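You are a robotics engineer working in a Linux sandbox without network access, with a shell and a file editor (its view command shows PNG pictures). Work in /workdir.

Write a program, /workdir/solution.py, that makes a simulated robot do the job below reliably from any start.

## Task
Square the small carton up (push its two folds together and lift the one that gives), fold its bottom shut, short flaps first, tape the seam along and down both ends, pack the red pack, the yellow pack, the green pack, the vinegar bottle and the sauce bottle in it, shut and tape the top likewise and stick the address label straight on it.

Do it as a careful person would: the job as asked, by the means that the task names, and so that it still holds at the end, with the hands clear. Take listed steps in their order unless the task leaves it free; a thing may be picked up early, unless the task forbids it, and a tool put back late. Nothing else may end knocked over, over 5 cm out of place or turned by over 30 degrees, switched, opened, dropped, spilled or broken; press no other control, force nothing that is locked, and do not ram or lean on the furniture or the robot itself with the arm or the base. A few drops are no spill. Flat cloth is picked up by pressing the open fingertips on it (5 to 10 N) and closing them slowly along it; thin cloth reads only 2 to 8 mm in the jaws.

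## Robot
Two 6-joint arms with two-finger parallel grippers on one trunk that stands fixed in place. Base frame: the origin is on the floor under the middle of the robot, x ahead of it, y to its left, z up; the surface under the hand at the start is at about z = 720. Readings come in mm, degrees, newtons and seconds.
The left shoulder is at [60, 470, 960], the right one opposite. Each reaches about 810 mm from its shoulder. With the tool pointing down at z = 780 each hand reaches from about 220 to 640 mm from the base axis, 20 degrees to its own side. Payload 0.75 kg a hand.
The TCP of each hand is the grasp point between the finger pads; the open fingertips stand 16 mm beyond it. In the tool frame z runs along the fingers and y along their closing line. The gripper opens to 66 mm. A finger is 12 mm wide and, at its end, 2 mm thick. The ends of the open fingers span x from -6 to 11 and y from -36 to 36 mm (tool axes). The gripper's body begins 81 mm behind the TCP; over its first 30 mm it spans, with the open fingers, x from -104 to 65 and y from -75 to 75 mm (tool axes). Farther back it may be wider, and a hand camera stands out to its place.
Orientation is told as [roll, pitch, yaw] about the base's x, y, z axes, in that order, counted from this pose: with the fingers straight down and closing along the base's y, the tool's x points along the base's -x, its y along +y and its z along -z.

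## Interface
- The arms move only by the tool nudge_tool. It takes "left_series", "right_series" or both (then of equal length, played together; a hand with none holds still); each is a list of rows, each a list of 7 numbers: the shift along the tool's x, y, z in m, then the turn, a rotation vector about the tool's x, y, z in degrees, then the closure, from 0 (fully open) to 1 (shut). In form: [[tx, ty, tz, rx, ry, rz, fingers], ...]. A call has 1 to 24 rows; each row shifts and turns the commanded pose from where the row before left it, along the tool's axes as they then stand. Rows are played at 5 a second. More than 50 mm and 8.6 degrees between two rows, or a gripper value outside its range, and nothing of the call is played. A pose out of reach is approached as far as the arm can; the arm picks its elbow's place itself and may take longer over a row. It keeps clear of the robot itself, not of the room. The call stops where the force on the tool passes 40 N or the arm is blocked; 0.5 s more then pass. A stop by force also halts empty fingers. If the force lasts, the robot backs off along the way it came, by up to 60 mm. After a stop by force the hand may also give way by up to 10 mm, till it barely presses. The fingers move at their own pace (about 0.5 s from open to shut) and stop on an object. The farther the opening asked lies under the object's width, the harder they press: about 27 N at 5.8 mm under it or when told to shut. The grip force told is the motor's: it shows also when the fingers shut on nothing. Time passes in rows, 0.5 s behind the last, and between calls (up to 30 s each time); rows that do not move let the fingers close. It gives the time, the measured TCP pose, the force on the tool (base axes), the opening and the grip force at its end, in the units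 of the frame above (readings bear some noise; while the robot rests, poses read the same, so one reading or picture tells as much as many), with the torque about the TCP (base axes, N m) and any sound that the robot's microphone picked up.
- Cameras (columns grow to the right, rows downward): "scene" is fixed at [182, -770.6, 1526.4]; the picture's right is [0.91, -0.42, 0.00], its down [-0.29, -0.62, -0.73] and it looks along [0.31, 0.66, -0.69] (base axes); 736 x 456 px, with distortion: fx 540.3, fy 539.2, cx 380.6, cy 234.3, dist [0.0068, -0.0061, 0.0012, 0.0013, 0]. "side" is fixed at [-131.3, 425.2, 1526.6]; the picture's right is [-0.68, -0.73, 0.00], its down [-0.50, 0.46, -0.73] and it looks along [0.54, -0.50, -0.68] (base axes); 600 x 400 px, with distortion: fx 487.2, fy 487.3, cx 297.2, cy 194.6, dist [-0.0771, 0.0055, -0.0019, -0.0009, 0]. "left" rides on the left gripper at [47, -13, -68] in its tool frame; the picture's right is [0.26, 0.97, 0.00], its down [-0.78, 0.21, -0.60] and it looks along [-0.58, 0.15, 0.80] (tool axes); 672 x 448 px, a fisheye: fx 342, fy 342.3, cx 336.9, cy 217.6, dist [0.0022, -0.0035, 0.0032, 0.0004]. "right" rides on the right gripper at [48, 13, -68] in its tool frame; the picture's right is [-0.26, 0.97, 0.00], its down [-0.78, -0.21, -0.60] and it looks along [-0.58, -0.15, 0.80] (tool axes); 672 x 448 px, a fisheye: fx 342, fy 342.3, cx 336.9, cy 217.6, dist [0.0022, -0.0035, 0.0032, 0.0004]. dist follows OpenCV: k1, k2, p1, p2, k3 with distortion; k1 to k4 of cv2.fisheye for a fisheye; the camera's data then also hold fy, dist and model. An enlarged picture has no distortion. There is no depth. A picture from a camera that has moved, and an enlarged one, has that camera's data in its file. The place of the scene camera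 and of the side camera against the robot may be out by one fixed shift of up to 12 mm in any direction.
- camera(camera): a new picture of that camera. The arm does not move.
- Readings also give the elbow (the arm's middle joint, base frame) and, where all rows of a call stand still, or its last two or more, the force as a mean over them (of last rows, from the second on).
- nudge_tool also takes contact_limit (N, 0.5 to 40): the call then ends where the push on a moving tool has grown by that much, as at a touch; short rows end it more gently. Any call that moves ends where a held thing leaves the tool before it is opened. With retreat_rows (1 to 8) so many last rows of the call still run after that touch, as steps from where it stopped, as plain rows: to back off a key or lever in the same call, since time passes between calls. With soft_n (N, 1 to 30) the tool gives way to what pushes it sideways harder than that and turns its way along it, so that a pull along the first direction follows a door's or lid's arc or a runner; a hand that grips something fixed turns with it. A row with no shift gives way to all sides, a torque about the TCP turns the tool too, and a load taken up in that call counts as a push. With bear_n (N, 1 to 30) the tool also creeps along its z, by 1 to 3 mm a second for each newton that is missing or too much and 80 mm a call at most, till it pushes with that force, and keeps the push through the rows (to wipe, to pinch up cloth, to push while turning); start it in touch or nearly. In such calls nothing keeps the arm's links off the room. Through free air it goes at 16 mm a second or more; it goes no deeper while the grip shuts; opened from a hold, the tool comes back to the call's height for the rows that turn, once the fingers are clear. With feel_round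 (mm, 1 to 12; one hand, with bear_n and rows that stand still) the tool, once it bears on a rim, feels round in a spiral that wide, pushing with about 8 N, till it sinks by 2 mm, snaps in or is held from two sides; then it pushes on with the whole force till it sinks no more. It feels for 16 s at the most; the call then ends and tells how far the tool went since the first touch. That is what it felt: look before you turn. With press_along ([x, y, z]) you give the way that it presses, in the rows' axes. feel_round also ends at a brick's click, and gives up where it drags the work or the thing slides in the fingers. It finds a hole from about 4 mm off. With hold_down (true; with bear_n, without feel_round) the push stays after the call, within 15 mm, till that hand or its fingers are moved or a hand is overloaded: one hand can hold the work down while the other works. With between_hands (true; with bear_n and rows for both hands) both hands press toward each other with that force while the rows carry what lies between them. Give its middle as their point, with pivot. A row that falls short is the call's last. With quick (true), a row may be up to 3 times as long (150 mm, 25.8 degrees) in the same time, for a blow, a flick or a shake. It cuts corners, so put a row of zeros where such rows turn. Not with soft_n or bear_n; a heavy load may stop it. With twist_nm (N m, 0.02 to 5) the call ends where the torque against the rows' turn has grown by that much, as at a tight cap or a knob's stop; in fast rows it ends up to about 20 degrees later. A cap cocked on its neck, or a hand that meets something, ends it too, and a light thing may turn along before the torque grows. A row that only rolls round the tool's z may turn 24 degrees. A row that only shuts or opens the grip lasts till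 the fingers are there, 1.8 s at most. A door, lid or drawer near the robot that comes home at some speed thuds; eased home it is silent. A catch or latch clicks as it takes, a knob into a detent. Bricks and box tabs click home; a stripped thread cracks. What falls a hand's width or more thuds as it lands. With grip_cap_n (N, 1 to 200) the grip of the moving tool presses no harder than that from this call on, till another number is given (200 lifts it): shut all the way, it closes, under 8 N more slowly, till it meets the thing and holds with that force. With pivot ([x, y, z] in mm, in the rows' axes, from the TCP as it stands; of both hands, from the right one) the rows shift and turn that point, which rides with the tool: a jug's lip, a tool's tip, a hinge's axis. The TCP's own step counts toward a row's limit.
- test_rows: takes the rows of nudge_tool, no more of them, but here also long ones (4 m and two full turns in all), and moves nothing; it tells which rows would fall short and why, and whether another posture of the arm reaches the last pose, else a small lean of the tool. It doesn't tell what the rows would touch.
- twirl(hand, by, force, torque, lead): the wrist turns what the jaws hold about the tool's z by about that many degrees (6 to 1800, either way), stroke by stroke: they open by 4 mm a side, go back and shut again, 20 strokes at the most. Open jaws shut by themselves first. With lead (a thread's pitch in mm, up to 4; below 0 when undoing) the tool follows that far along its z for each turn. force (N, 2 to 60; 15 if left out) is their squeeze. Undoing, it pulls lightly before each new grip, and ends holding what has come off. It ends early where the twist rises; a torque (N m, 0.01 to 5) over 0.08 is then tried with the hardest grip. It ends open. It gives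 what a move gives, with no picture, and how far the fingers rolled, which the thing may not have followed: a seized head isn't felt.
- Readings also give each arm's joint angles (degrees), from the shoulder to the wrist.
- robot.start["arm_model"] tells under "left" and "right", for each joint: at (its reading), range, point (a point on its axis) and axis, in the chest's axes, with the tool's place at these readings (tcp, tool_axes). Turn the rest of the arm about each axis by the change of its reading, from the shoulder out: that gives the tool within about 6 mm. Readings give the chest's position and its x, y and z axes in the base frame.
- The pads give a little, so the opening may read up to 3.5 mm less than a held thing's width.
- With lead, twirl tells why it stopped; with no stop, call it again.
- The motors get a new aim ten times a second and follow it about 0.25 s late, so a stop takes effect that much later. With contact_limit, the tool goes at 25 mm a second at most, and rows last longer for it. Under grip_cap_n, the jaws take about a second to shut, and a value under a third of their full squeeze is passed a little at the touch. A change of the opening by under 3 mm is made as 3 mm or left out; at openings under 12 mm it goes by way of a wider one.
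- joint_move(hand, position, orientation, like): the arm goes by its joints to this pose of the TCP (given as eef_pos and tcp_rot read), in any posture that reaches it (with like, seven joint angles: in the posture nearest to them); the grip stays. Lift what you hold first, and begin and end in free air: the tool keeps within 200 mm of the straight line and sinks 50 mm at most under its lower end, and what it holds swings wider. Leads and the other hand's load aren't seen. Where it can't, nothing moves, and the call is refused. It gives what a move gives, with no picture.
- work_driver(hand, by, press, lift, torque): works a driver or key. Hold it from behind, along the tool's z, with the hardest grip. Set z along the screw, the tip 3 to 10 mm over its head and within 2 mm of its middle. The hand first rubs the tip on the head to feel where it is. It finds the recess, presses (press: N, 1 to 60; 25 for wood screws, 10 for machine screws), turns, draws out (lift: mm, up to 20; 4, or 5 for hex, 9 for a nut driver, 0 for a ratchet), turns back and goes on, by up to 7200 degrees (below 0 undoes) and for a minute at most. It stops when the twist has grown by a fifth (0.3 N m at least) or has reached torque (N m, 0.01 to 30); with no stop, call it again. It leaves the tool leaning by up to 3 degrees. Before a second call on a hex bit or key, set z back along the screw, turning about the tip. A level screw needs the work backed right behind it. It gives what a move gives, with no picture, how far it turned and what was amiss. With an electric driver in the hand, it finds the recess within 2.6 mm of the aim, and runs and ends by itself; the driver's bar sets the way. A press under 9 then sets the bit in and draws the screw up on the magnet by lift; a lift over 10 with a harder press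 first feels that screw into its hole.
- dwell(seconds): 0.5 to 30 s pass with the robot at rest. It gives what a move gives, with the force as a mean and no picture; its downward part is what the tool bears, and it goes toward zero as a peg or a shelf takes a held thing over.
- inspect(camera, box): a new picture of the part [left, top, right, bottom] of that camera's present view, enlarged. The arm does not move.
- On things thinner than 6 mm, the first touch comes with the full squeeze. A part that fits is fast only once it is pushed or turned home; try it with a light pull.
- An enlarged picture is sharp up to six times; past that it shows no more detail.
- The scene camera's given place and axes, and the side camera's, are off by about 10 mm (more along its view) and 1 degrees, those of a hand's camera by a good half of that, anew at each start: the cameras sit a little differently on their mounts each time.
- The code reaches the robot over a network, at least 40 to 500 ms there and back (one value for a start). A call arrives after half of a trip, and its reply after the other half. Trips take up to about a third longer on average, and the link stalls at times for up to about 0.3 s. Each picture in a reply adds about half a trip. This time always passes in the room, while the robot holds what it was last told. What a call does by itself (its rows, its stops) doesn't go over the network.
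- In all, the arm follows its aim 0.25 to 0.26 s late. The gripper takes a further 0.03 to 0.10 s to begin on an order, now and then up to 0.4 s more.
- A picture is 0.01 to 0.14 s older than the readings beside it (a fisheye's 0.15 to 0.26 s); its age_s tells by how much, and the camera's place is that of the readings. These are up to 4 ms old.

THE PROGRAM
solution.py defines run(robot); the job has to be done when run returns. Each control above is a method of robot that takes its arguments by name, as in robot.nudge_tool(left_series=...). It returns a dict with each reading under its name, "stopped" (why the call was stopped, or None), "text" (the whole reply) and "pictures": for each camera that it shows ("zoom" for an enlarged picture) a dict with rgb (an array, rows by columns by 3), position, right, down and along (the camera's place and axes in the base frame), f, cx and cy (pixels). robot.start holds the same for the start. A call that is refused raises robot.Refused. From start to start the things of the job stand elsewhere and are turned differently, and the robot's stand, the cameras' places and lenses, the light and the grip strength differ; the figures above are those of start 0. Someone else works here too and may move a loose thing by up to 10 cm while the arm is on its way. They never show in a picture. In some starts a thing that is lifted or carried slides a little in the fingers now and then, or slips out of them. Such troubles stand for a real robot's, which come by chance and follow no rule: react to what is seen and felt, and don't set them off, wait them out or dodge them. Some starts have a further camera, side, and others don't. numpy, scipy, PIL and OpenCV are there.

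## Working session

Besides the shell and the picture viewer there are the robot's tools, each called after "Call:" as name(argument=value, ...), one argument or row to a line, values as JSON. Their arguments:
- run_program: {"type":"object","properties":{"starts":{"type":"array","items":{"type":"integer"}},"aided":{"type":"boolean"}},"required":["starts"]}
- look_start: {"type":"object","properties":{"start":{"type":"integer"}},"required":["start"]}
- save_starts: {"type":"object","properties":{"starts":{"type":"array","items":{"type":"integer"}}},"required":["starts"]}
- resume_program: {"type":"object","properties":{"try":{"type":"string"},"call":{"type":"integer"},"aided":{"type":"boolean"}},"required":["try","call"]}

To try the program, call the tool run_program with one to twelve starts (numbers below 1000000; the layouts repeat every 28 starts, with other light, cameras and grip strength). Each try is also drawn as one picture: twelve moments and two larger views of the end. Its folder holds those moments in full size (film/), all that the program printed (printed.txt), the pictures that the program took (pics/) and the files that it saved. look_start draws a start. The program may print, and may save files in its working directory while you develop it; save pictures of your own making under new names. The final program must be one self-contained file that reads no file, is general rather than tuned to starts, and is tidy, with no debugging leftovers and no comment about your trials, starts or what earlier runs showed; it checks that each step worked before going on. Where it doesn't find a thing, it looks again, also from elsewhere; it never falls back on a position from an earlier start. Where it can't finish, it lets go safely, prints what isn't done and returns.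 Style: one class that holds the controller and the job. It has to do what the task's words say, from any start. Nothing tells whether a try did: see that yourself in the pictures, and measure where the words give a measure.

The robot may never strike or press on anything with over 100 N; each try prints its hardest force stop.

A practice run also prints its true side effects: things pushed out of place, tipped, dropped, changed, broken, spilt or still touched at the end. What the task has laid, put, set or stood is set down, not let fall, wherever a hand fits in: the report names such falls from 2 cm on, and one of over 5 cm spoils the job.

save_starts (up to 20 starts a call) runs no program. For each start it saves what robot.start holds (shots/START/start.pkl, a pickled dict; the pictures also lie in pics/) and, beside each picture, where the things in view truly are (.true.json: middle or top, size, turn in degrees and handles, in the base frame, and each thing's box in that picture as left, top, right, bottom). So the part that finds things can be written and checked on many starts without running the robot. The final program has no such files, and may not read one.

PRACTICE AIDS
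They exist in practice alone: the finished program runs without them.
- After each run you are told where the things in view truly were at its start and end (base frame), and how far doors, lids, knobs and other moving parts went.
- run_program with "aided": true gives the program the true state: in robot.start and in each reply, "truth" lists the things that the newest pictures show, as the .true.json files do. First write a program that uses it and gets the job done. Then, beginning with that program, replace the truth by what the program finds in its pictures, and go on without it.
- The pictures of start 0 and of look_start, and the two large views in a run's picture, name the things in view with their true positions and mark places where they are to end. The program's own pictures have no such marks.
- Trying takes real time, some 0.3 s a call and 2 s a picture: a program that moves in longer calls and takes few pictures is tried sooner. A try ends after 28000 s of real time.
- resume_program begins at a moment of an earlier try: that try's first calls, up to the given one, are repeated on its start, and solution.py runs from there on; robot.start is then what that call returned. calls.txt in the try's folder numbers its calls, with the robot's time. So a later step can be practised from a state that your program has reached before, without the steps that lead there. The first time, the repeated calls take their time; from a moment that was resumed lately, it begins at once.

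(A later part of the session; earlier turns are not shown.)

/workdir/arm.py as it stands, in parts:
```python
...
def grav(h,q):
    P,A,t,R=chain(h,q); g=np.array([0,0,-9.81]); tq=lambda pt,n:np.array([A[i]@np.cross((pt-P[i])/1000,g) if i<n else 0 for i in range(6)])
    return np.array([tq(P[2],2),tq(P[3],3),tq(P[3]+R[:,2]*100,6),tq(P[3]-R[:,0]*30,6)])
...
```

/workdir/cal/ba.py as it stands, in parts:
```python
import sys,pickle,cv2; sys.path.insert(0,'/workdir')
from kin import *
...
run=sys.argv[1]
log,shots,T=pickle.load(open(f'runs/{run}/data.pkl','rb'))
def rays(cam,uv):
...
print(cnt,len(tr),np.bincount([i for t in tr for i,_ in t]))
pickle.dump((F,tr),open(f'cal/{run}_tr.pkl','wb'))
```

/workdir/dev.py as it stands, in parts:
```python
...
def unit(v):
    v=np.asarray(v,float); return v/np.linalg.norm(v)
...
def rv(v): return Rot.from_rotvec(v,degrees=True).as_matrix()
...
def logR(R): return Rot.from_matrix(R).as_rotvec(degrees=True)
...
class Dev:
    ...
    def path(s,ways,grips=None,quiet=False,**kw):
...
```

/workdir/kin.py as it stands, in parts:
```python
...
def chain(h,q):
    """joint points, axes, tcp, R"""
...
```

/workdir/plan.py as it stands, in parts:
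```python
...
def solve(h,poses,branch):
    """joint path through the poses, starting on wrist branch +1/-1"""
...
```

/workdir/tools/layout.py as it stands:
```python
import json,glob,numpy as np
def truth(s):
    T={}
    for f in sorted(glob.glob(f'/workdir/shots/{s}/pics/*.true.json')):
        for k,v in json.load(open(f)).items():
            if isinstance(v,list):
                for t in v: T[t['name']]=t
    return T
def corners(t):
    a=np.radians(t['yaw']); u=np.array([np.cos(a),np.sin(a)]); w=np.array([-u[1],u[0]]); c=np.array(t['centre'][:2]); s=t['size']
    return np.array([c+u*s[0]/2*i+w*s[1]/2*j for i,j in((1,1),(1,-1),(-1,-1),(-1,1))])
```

```bash
cd /workdir; cat > cal/ba2.py <<'E'
import sys,pickle,cv2; sys.path.insert(0,'/workdir')
from kin import *
import scipy.sparse as sp
from scipy.sparse.linalg import spsolve
run=sys.argv[1]
log,shots,T=pickle.load(open(f'runs/{run}/data.pkl','rb')); F,tr=pickle.load(open(f'cal/{run}_tr.pkl','rb'))
n=len(F); Rs=np.array([f[3] for f in F]); Ps=np.array([f[4] for f in F]); R0s=Rs.copy(); P0=Ps.copy()
ci=np.array([i for t in tr for i,_ in t]); pi=np.array([k for k,t in enumerate(tr) for _ in t]); D=np.array([F[i][2][a] for t in tr for i,a in t])
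def skew(v): return np.cross(np.eye(3)[None],v[:,None,:])
def tri():
    d=np.einsum('nij,nj->ni',Rs[ci],D); A=np.eye(3)-d[:,:,None]*d[:,None,:]; AA=np.zeros((len(tr),3,3)); b=np.zeros((len(tr),3))
    np.add.at(AA,pi,A); np.add.at(b,pi,np.einsum('nij,nj->ni',A,Ps[ci])); AA[:,2,2]+=.01; b[:,2]+=7.3
    return np.linalg.solve(AA,b[...,None])[...,0]
X=tri()
for it,sc in enumerate([20,20,10,10,5,5,3,3,2,2,1,1,1,1,.7,.7,.7,.7,.7,.7]):
    v=X[pi]-Ps[ci]; L=np.linalg.norm(v,axis=1); u=v/L[:,None]; d=np.einsum('nij,nj->ni',Rs[ci],D)
    r=(u-d)*342; e=np.linalg.norm(r,axis=1); w=1/(1+(e/sc)**2)**.5/.5
    A=(np.eye(3)-u[:,:,None]*u[:,None,:])/L[:,None,None]*342; B=skew(d)*342*np.pi/180
    blocks=np.concatenate([-A,B,A],2)*w[:,None,None]
    cols=np.concatenate([6*ci[:,None]+np.arange(6),6*n+3*pi[:,None]+np.arange(3)],1)
    J=sp.csr_matrix((blocks.ravel(),(np.repeat(np.arange(3*len(ci)),9),np.repeat(cols,3,0).ravel())),shape=(3*len(ci),6*n+3*len(tr)))
    pw=np.r_[np.tile([1/15]*3+[1/4]*3,n),np.full(3*len(tr),1e-3)]; pr=np.r_[np.column_stack([Ps-P0,[logR(a@b.T) for a,b in zip(Rs,R0s)]]).ravel(),np.zeros(3*len(tr))]
    dx=-spsolve((J.T@J+sp.diags(pw**2)).tocsc(),J.T@(r*w[:,None]).ravel()+pw**2*pr)
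    c=dx[:6*n].reshape(n,6); Ps+=c[:,:3]; Rs=np.array([rv(a)@R for a,R in zip(c[:,3:],Rs)]); X+=dx[6*n:].reshape(-1,3)
print('median px',np.median(e),(e<1.5).mean())
for i,(h,q,pose,sg,cam) in enumerate(shots):
    Rt=pose[1]; dR=Rs[i]@R0s[i].T
    print(h[0],q.round().astype(int),'dcam',Ps[i]-P0[i],'dR',logR(dR),'in tool',Rt.T@logR(dR),'dtcp',Ps[i]+dR@(pose[0]-P0[i])-pose[0])
good=np.bincount(pi,e<1.5)>=4
pickle.dump((Ps,Rs,X[good]),open(f'cal/{run}_ba.pkl','wb'))
print(np.histogram(X[good,2],np.arange(700,760,3)))
E
time python cal/ba2.py 012_start13
```

```text
median px 0.30654252078689664 0.905650413659567
l [ 26  24  98  45  79 -26] dcam [1.5 2.4 3.1] dR [-0.7  0.8 -2.7] in tool [0.8 2.2 1.7] dtcp [-2.1  1.3  3.7]
l [22 28 89 66 73 54] dcam [-2.7 -0.5  2.6] dR [-0.5 -0.4 -2.7] in tool [-2.   0.9  1.8] dtcp [-3.8 -0.7  2.9]
l [54  8 96 22 64 35] dcam [2.6 2.4 5.3] dR [ 1.2  0.7 -3. ] in tool [-1.2  2.   2.4] dtcp [0.5 1.9 4.3]
l [ 59  44  42  10 106  27] dcam [8.6 0.9 7. ] dR [ 1.5  1.7 -1.9] in tool [-0.7  2.4  1.6] dtcp [6.  2.1 5.9]
l [16 34 77 50 94 -9] dcam [1.1 2.6 0.2] dR [-0.5  0.3 -2.8] in tool [-0.2  2.3  1.7] dtcp [-2.1  1.7  0.7]
l [54 29 68 14 71 70] dcam [ 1.7 -0.5  2.6] dR [ 1.8  0.6 -2.6] in tool [-2.3  0.7  2.2] dtcp [1.  0.3 2.3]
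l [ 30  19 105  47  64 -27] dcam [0.7 1.7 2.8] dR [-0.4  0.7 -3.4] in tool [0.9 2.5 2.2] dtcp [-3.4 -0.1  3. ]
l [ 33  37  71  30  88 -34] dcam [3.5 1.8 3.6] dR [ 0.1  1.1 -2.6] in tool [1.  1.9 1.8] dtcp [-0.3  2.   3.5]
l [18 38 70 53 97  8] dcam [0.  2.2 1.1] dR [-0.3  0.1 -2.9] in tool [-1.1  2.1  1.7] dtcp [-2.6  1.9  1.4]
l [ 40   5 108  48  34 103] dcam [-1.9 -5.9  0.8] dR [ 1.2  0.1 -2.9] in tool [-2.1 -0.8  2.1] dtcp [-2.9 -4.1  0.4]
l [ 58  14 100  11  53  19] dcam [3.1 1.  5.2] dR [ 1.9  0.8 -2.4] in tool [-0.8  2.3  2.1] dtcp [0.8 1.1 3.4]
l [30 24 99 77 52 69] dcam [-3.1 -3.5  3.3] dR [-0.3 -0.9 -2.7] in tool [-1.9  0.3  2.1] dtcp [-3.6 -3.2  3.3]
l [35 43 53 43 84 68] dcam [0.8 0.  0.4] dR [ 0.4  0.3 -2.6] in tool [-2.1  0.6  1.6] dtcp [-0.2  0.7  0.3]
l [ 26  46  51  45 107   3] dcam [3.4 3.4 0.6] dR [-0.3  0.6 -2.6] in tool [-0.4  2.1  1.5] dtcp [0.5 3.4 0.9]
l [ 10  22 113  68  77 -19] dcam [-3.4 -1.   3.4] dR [-1.2 -0.7 -2.4] in tool [0.1 2.  1.9] dtcp [-5.3 -3.1  4.8]
l [ 47   2 122  70  29  42] dcam [-3.7 -4.1  4.1] dR [ 0.1 -0.4 -2.8] in tool [-1.4  1.4  2. ] dtcp [-4.4 -5.3  4.2]
l [ 19  47  62  52 108  -3] dcam [3.1 2.9 0.3] dR [-1.   0.4 -2.4] in tool [-0.1  2.1  1.6] dtcp [0.4 2.5 1.4]
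l [ 31  -3 141 110  39  25] dcam [-2.7 -6.8  7.4] dR [-0.6 -1.5 -2.6] in tool [-1.3  1.6  2.2] dtcp [-2.5 -8.3  8.2]
l [ 53   5 119  16  33 -18] dcam [2.1 0.6 3.1] dR [ 1.8  0.8 -2.6] in tool [0.9 2.2 2.3] dtcp [-1.2  0.1  0.8]
l [ 46  20  96   9  60 -41] dcam [4.3 0.6 4.1] dR [ 1.4  1.5 -2.6] in tool [1.6 1.8 2.2] dtcp [0.2 1.6 2.4]
l [30 29 93 60 72 17] dcam [0.1 1.4 4.5] dR [-0.8 -0.2 -2.9] in tool [-1.   1.9  2.1] dtcp [-1.8  0.1  5. ]
l [ 65   8 110 -14  55  -6] dcam [ 6.1 -0.2  8.8] dR [ 2.4  0.6 -1.9] in tool [0.3 2.  2.4] dtcp [3.9 1.2 6.6]
l [58 10 88 14 62 65] dcam [3.  0.2 2.1] dR [ 1.9  0.3 -2.2] in tool [-2.   0.8  1.9] dtcp [2.2 0.8 1.6]
l [47 45 47 27 89 54] dcam [3.3 1.9 2.7] dR [ 0.8  0.4 -2.4] in tool [-1.7  0.9  1.7] dtcp [2.4 2.3 2.5]
r [52  7 91 10 78 11] dcam [ 0.9 -5.1 -4.5] dR [-1.7 -1.1  2.6] in tool [ 1.9  0.7 -2.6] dtcp [ 0.7 -5.4 -4.7]
r [ 68  48  44 -17 104 -11] dcam [-1.3 -4.1 -0.4] dR [-1.6 -1.1  2.1] in tool [ 2.   0.8 -1.8] dtcp [-0.5 -4.9 -0.2]
r [ 20  33  92  53  83 -11] dcam [-4.1 -0.8 -2.8] dR [-1.7 -0.8  3.7] in tool [ 3.1  2.1 -1.7] dtcp [-6.5 -2.6 -4.3]
r [ 28  61  30  43 114  16] dcam [-2.3  1.4 -5.3] dR [-1.9 -0.3  2. ] in tool [ 2.5  1.1 -0.2] dtcp [-3.1 -1.5 -6.5]
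r [ 27  18 112  70  61  19] dcam [-4.9 -0.2 -3.9] dR [-1.8 -0.7  3.4] in tool [ 3.3  0.3 -2. ] dtcp [-6.1 -1.9 -4.9]
r [ 14  17 120  78  64  22] dcam [-2.8  3.1 -3.9] dR [-1.4  0.   2.9] in tool [ 3.  -0.1 -1.2] dtcp [-4.8  1.5 -4.9]
r [ 55  14 101   8  34 122] dcam [-3.9  3.3 -3.7] dR [-2.  -1.9  3.2] in tool [ 0.2 -1.  -4.1] dtcp [-0.4  1.7 -2.6]
r [ 31   1 131  91  32  54] dcam [-1.4  5.8 -2.1] dR [-1.9 -1.   3.4] in tool [ 2.1 -1.1 -3.2] dtcp [-1.6  3.4 -2.9]
r [ 49  33  59  -1  98 -42] dcam [ 3.5 -2.1  0.2] dR [-2.  -0.7  2.6] in tool [ 1.1  2.3 -2.3] dtcp [ 2.9 -4.7 -1.1]
r [ 20  26  98  51  80 -12] dcam [-1.7 -2.1 -4. ] dR [-1.7 -0.2  3.3] in tool [ 2.6  2.3 -1.4] dtcp [-4.4 -3.5 -5.5]
r [57  5 99 -1 69 -8] dcam [ 4.3 -5.3 -1.8] dR [-1.8 -0.9  2.9] in tool [ 1.2  1.1 -3.1] dtcp [ 3.1 -5.5 -2.6]
r [39 48 43 30 95 65] dcam [-4.   4.3 -5.5] dR [-1.6 -1.2  2. ] in tool [ 1.9 -1.5 -1.5] dtcp [-2.1  2.1 -5.2]
r [ 36  32  67  24  91 -11] dcam [-1.2 -2.7 -4.1] dR [-2.  -0.6  2.4] in tool [ 2.   1.9 -1.6] dtcp [-2.1 -4.7 -5.4]
r [ 14  -7 147  95  58  10] dcam [-3.4  2.3 -3.1] dR [-1.1 -0.3  3.4] in tool [ 3.1  0.8 -1.6] dtcp [-5.7  2.3 -3.8]
r [27 51 53 50 97 40] dcam [-3.2  2.6 -6.3] dR [-1.6 -0.4  1.8] in tool [ 2.4 -0.3 -0.4] dtcp [-3.4 -0.  -7.1]
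r [ 26  16 111  50  59 -28] dcam [-3.2 -5.2 -4.9] dR [-1.6 -0.2  3.5] in tool [ 1.2  2.8 -2.4] dtcp [-6.3 -4.9 -6.2]
r [ 36  21  80   8  90 -48] dcam [ 4.2 -2.9 -0.3] dR [-2.4 -0.2  2.7] in tool [ 0.5  2.9 -2. ] dtcp [ 2.3 -5.9 -2.2]
r [ 26  10 117  79  51  51] dcam [-2.9  3.2 -4.9] dR [-1.8 -0.5  3.3] in tool [ 2.9 -1.1 -2.1] dtcp [-4.1  0.7 -5.9]
r [31 36 55 43 97 57] dcam [-1.4  5.3 -5.3] dR [-2.  -0.7  2.2] in tool [ 2.7 -1.  -1.1] dtcp [-0.8  2.3 -5.8]
r [  9  18 104  59  82   9] dcam [-2.5  2.3 -2.8] dR [-1.6 -0.2  3. ] in tool [ 3.   1.  -1.2] dtcp [-4.5  0.9 -4. ]
r [ 61  13  94  -9  77 -11] dcam [ 3.6 -3.3  0.9] dR [-2.6 -1.2  2.8] in tool [ 2.2  1.8 -2.9] dtcp [ 3.5 -5.   0.1]
r [ 12  10 126  84  70  23] dcam [-2.2  2.4 -4.3] dR [-1.3 -0.4  3.4] in tool [ 3.4  0.1 -1.3] dtcp [-4.7  1.1 -5.3]
r [ 24  26  79  28  94 -38] dcam [ 3.1 -1.9 -2.4] dR [-1.9 -0.   2.7] in tool [ 0.9  2.9 -1.4] dtcp [ 0.5 -4.  -4.2]
r [ 25  15 119  63  57 -17] dcam [-4.7 -3.6 -4.1] dR [-1.2  0.   3.6] in tool [ 1.8  2.6 -2.1] dtcp [-7.6 -3.1 -5.1]
(array([ 1,  1,  2,  9, 14, 37, 37, 29, 27, 21, 95, 32,  5,  5, 12,  4,  4,  5,  3]), array([700, 703, 706, 709, 712, 715, 718, 721, 724, 727, 730, 733, 736, 739, 742, 745, 748, 751, 754, 757]))
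real	0m20.793s
user	0m20.112s
sys	0m0.781s
```

```bash
cd /workdir; time python cal/ba2.py 012_start2 | head -1; cat > cal/fit.py <<'E'
import sys,pickle; sys.path.insert(0,'/workdir')
from arm import *
from scipy.optimize import least_squares
np.set_printoptions(precision=2,suppress=True,linewidth=200)
def tau(h,q): return np.array([1.5,1.0,.8,.2])@grav(h,q)
def fit(run,terms):
    log,shots,T=pickle.load(open(f'runs/{run}/data.pkl','rb')); Ps,Rs,X=pickle.load(open(f'cal/{run}_ba.pkl','rb'))
    A=[];b=[]; names=[]
    rows=[]
    for i,(h,q,(p,R),sg,cam) in enumerate(shots):
        Rc=np.array([cam['right'],cam['down'],cam['along']]).T; pc=np.array(cam['position'])
        P,Ax,t,Rk=chain(h,q); J=np.vstack([np.cross(Ax,pc-P).T*np.pi/180,Ax.T]); d={}
        d['G']=(np.block([[np.eye(3),np.cross(np.eye(3),pc-[400,0,730]).T*np.pi/180,(pc-[400,0,730])[:,None]/100],[np.zeros((3,3)),np.eye(3),np.zeros((3,1))]]),[5,5,5,2,2,2,3])
        d[h+'off']=(J,[4]*6)
        d[h+'cam']=(np.block([[R,np.zeros((3,3))],[np.zeros((3,3)),R]]),[5]*3+[1]*3)
        tq=tau(h,q)
        if 'comp' in terms: d[h+'comp']=((J*tq)[:,1:],[.3,.3,1,1,3])
        if 'back' in terms: d[h+'back']=(J*sg,[1]*6)
        if 'gback' in terms: d[h+'gback']=((J*np.tanh(tq/.1))[:,3:],[1]*3)
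        if 'gain' in terms: d[h+'gain']=(J*(q-[35,20,90,40,75,10])/57,[2]*6)
        if 'base' in terms: d[h+'base']=(np.block([[np.eye(3),np.cross(np.eye(3),pc-P[0]).T[:,:2]*np.pi/180],[np.zeros((3,3)),np.eye(3)[:,:2]]]),[5,5,5,1,1])
        if 'tool' in terms: d[h+'tool']=(np.vstack([np.cross(R.T,pc-p).T*np.pi/180,R]),[4]*3)
        if 'len' in terms: d[h+'len']=(np.vstack([np.column_stack([unit(P[2]-P[0]),unit(P[3]-P[2])]),np.zeros((3,2))]),[3]*2)
        rows.append(d); b.append(np.r_[Ps[i]-pc,logR(Rs[i]@Rc.T)])
    keys={k:v[1] for d in rows for k,v in d.items()}
    A=np.vstack([np.hstack([d[k][0] if k in d else np.zeros((6,len(s))) for k,s in keys.items()]) for d in rows]); b=np.concatenate(b)
    w=np.tile([1/1.]*3+[1/.15]*3,len(rows)); pr=1/np.concatenate(list(keys.values()))
    H=(A*w[:,None]**2).T@A+np.diag(pr**2); x=np.linalg.solve(H,A.T@(b*w*w)); r=(b-A@x).reshape(-1,6); sd=np.sqrt(np.diag(np.linalg.inv(H)))
    print(run,terms,'rms',r[:24].std(0),r[24:].std(0)); i=0
    for k,s in keys.items():
        if '-v' in sys.argv: print('    ',k,x[i:i+len(s)],'+-',sd[i:i+len(s)])
        i+=len(s)
    return r
for t in sys.argv[1:]:
    if t!='-v':
        for run in('012_start13','012_start2'): fit(run,t.split(','))
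E
python cal/fit.py none comp back gback gain base len tool comp,back comp,back,gback,gain,base,len,tool
```

```text
median px 0.28551758888217005 0.9200500556173526
012_start13 ['none'] rms [1.04 0.56 0.91 0.14 0.18 0.18] [0.69 0.82 1.04 0.25 0.21 0.21]
012_start2 ['none'] rms [0.51 0.62 0.83 0.09 0.09 0.09] [0.55 0.58 0.76 0.1  0.09 0.09]
012_start13 ['comp'] rms [0.86 0.57 0.79 0.11 0.15 0.2 ] [0.73 0.83 0.91 0.24 0.21 0.2 ]
012_start2 ['comp'] rms [0.46 0.54 0.73 0.09 0.1  0.1 ] [0.49 0.56 0.74 0.1  0.08 0.09]
012_start13 ['back'] rms [1.   0.47 0.74 0.12 0.15 0.14] [0.66 0.69 0.95 0.19 0.15 0.16]
012_start2 ['back'] rms [0.45 0.59 0.78 0.09 0.07 0.08] [0.54 0.52 0.68 0.09 0.07 0.07]
012_start13 ['gback'] rms [0.98 0.56 0.85 0.14 0.17 0.18] [0.66 0.83 1.09 0.23 0.22 0.21]
012_start2 ['gback'] rms [0.51 0.6  0.81 0.09 0.1  0.09] [0.55 0.58 0.77 0.1  0.09 0.09]
012_start13 ['gain'] rms [0.84 0.59 0.78 0.13 0.16 0.2 ] [0.69 0.85 0.96 0.22 0.21 0.2 ]
012_start2 ['gain'] rms [0.46 0.57 0.72 0.09 0.09 0.08] [0.43 0.54 0.69 0.11 0.09 0.08]
012_start13 ['base'] rms [0.62 0.55 0.73 0.11 0.13 0.18] [0.72 0.69 0.79 0.22 0.21 0.2 ]
012_start2 ['base'] rms [0.5  0.55 0.76 0.09 0.09 0.09] [0.45 0.6  0.7  0.1  0.09 0.09]
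012_start13 ['len'] rms [0.77 0.54 0.78 0.15 0.18 0.18] [0.7  0.8  0.91 0.25 0.22 0.21]
012_start2 ['len'] rms [0.45 0.54 0.78 0.09 0.09 0.09] [0.5  0.58 0.72 0.1  0.09 0.09]
012_start13 ['tool'] rms [1.04 0.56 0.91 0.14 0.18 0.18] [0.69 0.82 1.04 0.25 0.21 0.21]
012_start2 ['tool'] rms [0.51 0.62 0.83 0.09 0.09 0.09] [0.55 0.58 0.76 0.1  0.09 0.09]
012_start13 ['comp', 'back'] rms [0.82 0.44 0.66 0.09 0.12 0.16] [0.64 0.66 0.94 0.18 0.15 0.15]
012_start2 ['comp', 'back'] rms [0.41 0.5  0.67 0.09 0.08 0.09] [0.5  0.51 0.66 0.09 0.07 0.07]
012_start13 ['comp', 'back', 'gback', 'gain', 'base', 'len', 'tool'] rms [0.53 0.34 0.54 0.08 0.1  0.13] [0.57 0.54 0.71 0.13 0.14 0.14]
012_start2 ['comp', 'back', 'gback', 'gain', 'base', 'len', 'tool'] rms [0.37 0.4  0.66 0.08 0.08 0.07] [0.38 0.53 0.59 0.08 0.07 0.06]
real	0m29.864s
user	0m29.018s
sys	0m1.008s
```

```bash
cd /workdir; python cal/fit.py -v none comp,back,base,len
```

```text
012_start13 ['none'] rms [1.04 0.56 0.91 0.14 0.18 0.18] [0.69 0.82 1.04 0.25 0.21 0.21]
     G [ 1.64 -4.59  1.81 -0.03  0.5   0.23 -1.31] +- [0.59 0.61 0.51 0.04 0.06 0.04 0.32]
     leftoff [ 0.03  0.36 -0.41 -0.67  2.02 -2.13] +- [0.06 0.1  0.11 0.06 0.07 0.96]
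     leftcam [ 3.12  0.23 -6.47  0.08  0.05 -0.02] +- [0.67 0.86 1.05 0.05 0.05 0.96]
     rightoff [ 1.19  0.56 -0.09 -2.54  0.02 -0.68] +- [0.06 0.1  0.11 0.06 0.06 0.96]
     rightcam [ 4.33  1.91 -3.43 -0.3   0.14 -0.12] +- [0.69 0.87 1.09 0.05 0.05 0.96]
012_start2 ['none'] rms [0.51 0.62 0.83 0.09 0.09 0.09] [0.55 0.58 0.76 0.1  0.09 0.09]
     G [-3.63 14.29  3.2   0.76  0.48  1.66  0.21] +- [0.54 0.71 0.55 0.04 0.06 0.04 0.33]
     leftoff [ 2.63  0.59 -0.93 -5.82 -1.63 -0.52] +- [0.05 0.11 0.12 0.06 0.05 0.96]
     leftcam [-10.35   4.5    3.43   0.1   -0.32   0.  ] +- [0.68 0.87 1.09 0.05 0.05 0.96]
     rightoff [-1.67  0.11 -0.33  2.13  2.48  3.43] +- [0.06 0.11 0.12 0.06 0.06 0.96]
     rightcam [-0.89  5.   -5.65  0.13  0.03  0.02] +- [0.71 0.86 1.18 0.05 0.04 0.96]
012_start13 ['comp', 'back', 'base', 'len'] rms [0.55 0.36 0.54 0.09 0.11 0.14] [0.55 0.51 0.79 0.15 0.15 0.15]
     G [ 0.79 -1.63  0.05  0.07  0.63  0.57 -0.91] +- [3.36 3.55 3.66 0.36 0.53 0.4  0.53]
     leftoff [ 0.05 -0.42 -0.26 -0.76  2.05 -2.36] +- [0.4  0.32 0.45 0.13 0.11 0.96]
     leftcam [ 2.43  0.46 -3.78 -0.04  0.01  0.08] +- [0.82 0.88 1.73 0.06 0.06 0.96]
     leftcomp [ 0.    0.02  0.22 -0.11 -0.14] +- [0.01 0.08 0.35 0.2  1.76]
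     leftback [-0.05 -0.08 -0.08 -0.12 -0.12 -0.1 ] +- [0.02 0.03 0.03 0.03 0.04 0.04]
     leftbase [ 0.86 -1.65 -0.06  0.04  0.52] +- [4.4  3.6  4.29 0.42 0.55]
     leftlen [2.   0.83] +- [1.67 1.58]
     rightoff [ 1.    0.34  0.14 -2.27  0.05 -0.61] +- [0.4  0.29 0.43 0.12 0.1  0.96]
     rightcam [ 4.65  1.32 -4.04 -0.26  0.15 -0.07] +- [0.79 0.88 1.63 0.06 0.06 0.96]
     rightcomp [ 0.02 -0.02 -0.15 -0.04 -0.09] +- [0.02 0.08 0.32 0.26 1.88]
     rightback [-0.06 -0.08 -0.15 -0.16 -0.18 -0.09] +- [0.02 0.03 0.03 0.03 0.03 0.03]
     rightbase [-0.06  0.03  0.1  -0.23 -0.5 ] +- [4.4  3.59 4.29 0.41 0.56]
     rightlen [-1.18  0.28] +- [1.61 1.57]
012_start2 ['comp', 'back', 'base', 'len'] rms [0.39 0.43 0.67 0.08 0.07 0.09] [0.44 0.56 0.61 0.09 0.07 0.07]
     G [-2.57  5.46  2.09  0.55  0.5   1.1   0.14] +- [3.36 3.59 3.67 0.36 0.53 0.4  0.53]
     leftoff [ 2.01  0.15 -0.4  -5.63 -1.64 -0.61] +- [0.4  0.5  0.58 0.13 0.09 0.96]
     leftcam [-9.61  4.32  1.12  0.08 -0.26 -0.02] +- [0.83 0.89 1.71 0.05 0.06 0.96]
     leftcomp [ 0.01 -0.04  0.1  -0.3  -1.16] +- [0.02 0.1  0.36 0.21 1.97]
     leftback [ 0.01 -0.02 -0.07 -0.08 -0.06 -0.03] +- [0.02 0.03 0.04 0.03 0.04 0.03]
     leftbase [-3.98  1.83  1.76  0.34 -0.11] +- [4.41 3.64 4.3  0.45 0.57]
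     leftlen [-1.9   0.05] +- [1.7  1.64]
     rightoff [-1.19 -0.07 -0.03  2.04  2.56  3.35] +- [0.4  0.3  0.38 0.11 0.11 0.96]
     rightcam [-1.28  5.04 -3.83  0.14  0.02  0.02] +- [0.8  0.88 1.72 0.05 0.05 0.96]
     rightcomp [ 0.01 -0.07 -0.14  0.12  0.58] +- [0.02 0.07 0.3  0.26 1.7 ]
     rightback [-0.02 -0.04 -0.06 -0.06 -0.06 -0.07] +- [0.02 0.02 0.03 0.03 0.04 0.03]
     rightbase [1.41 3.63 0.33 0.21 0.15] +- [4.41 3.59 4.29 0.39 0.55]
     rightlen [1.45 1.21] +- [1.66 1.57]
```

```bash
cd /workdir
python - <<'E'
import sys,pickle; sys.path.insert(0,'tools')
from layout import *
for s in range(28):
    T=truth(s); st=pickle.load(open(f'shots/{s}/start.pkl','rb'))
    f=lambda n:(f"{T[n]['centre'][0]:.0f},{T[n]['centre'][1]:.0f},{T[n]['yaw']:.0f}" if n in T else '-')
    print(s,'C',f('small carton'),T['small carton']['foot_top_z'][0] if 'small carton' in T else '', '|tray',f('sampler tray'),'|',f('red pack'),f('yellow pack'),f('green pack'),'|',f('vinegar bottle'),f('sauce bottle'),'|lab',f('address label'),'|',st['chest position'],[n for n in T if 'carton' not in n and 'pack' not in n and 'bottle' not in n and n not in('sampler tray','address label')])
E
```

```text
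0 C 460,-76,-87 720.0 |tray 409,240,-11 | 355,174,-14 370,247,-11 384,321,-8 | 454,185,-11 472,274,-11 |lab 460,-409,-84 | [0.1, -0.1, 960.0] []
1 C 424,18,-83 720.0 |tray - | 563,334,107 493,308,110 422,283,113 | 503,413,110 418,382,110 |lab 459,-331,-83 | [0.0, 0.1, 959.9] []
2 C 447,-24,-80 720.0 |tray - | 625,317,148 589,252,151 553,186,154 | 528,337,151 484,258,151 |lab 553,-359,-77 | [0.0, -0.1, 960.2] []
3 C 424,-32,-83 720.0 |tray - | 249,310,-82 322,324,-79 396,339,-76 | 297,222,-79 385,240,-79 |lab 459,-381,-83 | [0.1, -0.0, 960.1] []
4 C 386,-14,-86 720.0 |tray - | 443,307,-105 516,291,-102 590,275,-99 | 452,207,-102 540,189,-102 |lab 433,-372,-75 | [-0.1, 0.0, 960.1] []
5 C 375,-38,-95 720.0 |tray - | 297,286,-91 372,289,-88 447,291,-85 | 330,192,-88 420,195,-88 |lab 337,-377,-80 | [0.0, 0.1, 960.1] []
6 C 433,-18,-73 720.0 |tray - | 505,275,81 431,282,84 356,289,87 | 485,372,84 395,381,84 |lab 558,-375,-93 | [-0.1, -0.1, 960.0] []
7 C 363,-38,-64 720.0 |tray 436,298,-89 | 360,336,-92 435,338,-89 510,340,-86 | 392,242,-89 482,244,-89 |lab 455,-364,-87 | [0.0, -0.1, 960.0] []
8 C 384,-130,-91 720.0 |tray 334,165,141 | 413,198,138 365,140,141 318,81,144 | 320,234,141 263,165,141 |lab 387,-463,-94 | [0.1, -0.1, 959.9] []
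9 C 423,68,-89 720.0 |tray 405,358,23 | 397,273,20 368,342,23 339,412,26 | 473,337,23 439,420,23 |lab 457,-312,-85 | [0.0, 0.1, 960.0] []
10 C 411,-46,-72 720.0 |tray - | 439,356,-172 454,282,-169 469,209,-166 | 352,308,-169 370,219,-169 |lab 484,-364,-73 | [0.0, 0.1, 960.1] []
11 C 480,-29,-87 720.0 |tray - | 507,184,-17 525,257,-14 544,330,-11 | 606,190,-14 628,277,-14 |lab 454,-372,-85 | [-0.0, -0.0, 960.0] ['stiff open pouch']
12 C 363,-131,-68 720.0 |tray 369,218,-58 | 285,213,-61 348,252,-58 412,292,-55 | 360,148,-58 437,195,-58 |lab 467,-456,-92 | [-0.1, -0.1, 959.9] []
13 C 396,50,-91 720.0 |tray 322,360,94 | 400,326,91 325,320,94 250,314,97 | 363,418,94 273,411,94 |lab 442,-327,-86 | [-0.1, -0.2, 960.0] []
14 C 420,53,-109 720.0 |tray - | 464,396,130 409,345,133 354,294,136 | 377,445,133 311,384,133 |lab 457,-319,-81 | [-0.1, -0.0, 959.8] []
15 C 426,-46,-78 720.0 |tray - | 275,272,-68 343,303,-65 412,334,-62 | 342,198,-65 424,236,-65 |lab 460,-375,-83 | [0.1, 0.1, 960.0] []
16 C 473,4,-83 720.0 |tray 494,367,-127 | 458,444,-130 518,399,-127 578,354,-124 | 425,349,-127 498,296,-127 |lab 601,-319,-92 | [0.1, -0.0, 959.9] []
17 C 420,18,-77 720.0 |tray - | 547,380,129 491,330,132 435,280,135 | 462,431,132 394,371,132 |lab 452,-312,-102 | [0.0, -0.1, 960.2] []
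18 C 450,-36,-85 720.0 |tray - | 563,187,36 515,245,39 467,303,42 | 617,270,39 560,340,39 |lab 471,-416,-91 | [0.0, -0.1, 960.2] ['stiff open pouch']
19 C 372,-12,-89 720.0 |tray - | 451,188,67 380,213,70 309,238,73 | 454,287,70 369,317,70 |lab 444,-362,-89 | [0.2, 0.0, 960.1] []
20 C 446,-42,-101 720.0 |tray 510,301,-2 | 467,227,-5 470,302,-2 472,377,1 | 563,254,-2 566,344,-2 |lab 385,-375,-88 | [0.1, -0.1, 960.1] ['bench scale tare button']
21 C 442,-118,-99 720.0 |tray 422,183,36 | 434,99,33 390,160,36 346,220,39 | 493,179,36 440,252,36 |lab 491,-475,-87 | [0.1, -0.0, 960.0] []
22 C 410,-148,-77 720.0 |tray 423,175,-23 | 357,122,-26 386,191,-23 416,260,-20 | 456,112,-23 491,195,-23 |lab 519,-478,-82 | [-0.1, -0.1, 960.1] []
23 C 455,-133,-79 720.0 |tray - | 561,103,77 487,116,80 414,129,83 | 548,202,80 460,217,80 |lab 453,-472,-95 | [-0.0, 0.1, 960.0] ['stiff open pouch']
24 C 424,18,-83 720.0 |tray - | 423,402,-168 442,329,-165 461,256,-162 | 338,349,-166 361,262,-166 |lab 459,-331,-83 | [0.0, -0.0, 960.0] []
25 C 360,95,-90 720.0 |tray - | 502,321,27 465,386,30 428,451,33 | 570,394,30 526,472,30 |lab 440,-271,-93 | [0.2, 0.0, 959.8] []
26 C 362,-123,-81 720.0 |tray - | 302,161,-36 344,224,-33 385,287,-30 | 398,134,-33 448,209,-33 |lab 489,-465,-95 | [0.1, 0.0, 960.0] []
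27 C 478,-26,-84 720.0 |tray - | 640,321,126 582,274,129 523,227,132 | 557,376,129 487,319,129 |lab 528,-366,-102 | [-0.1, 0.0, 960.0] []
```

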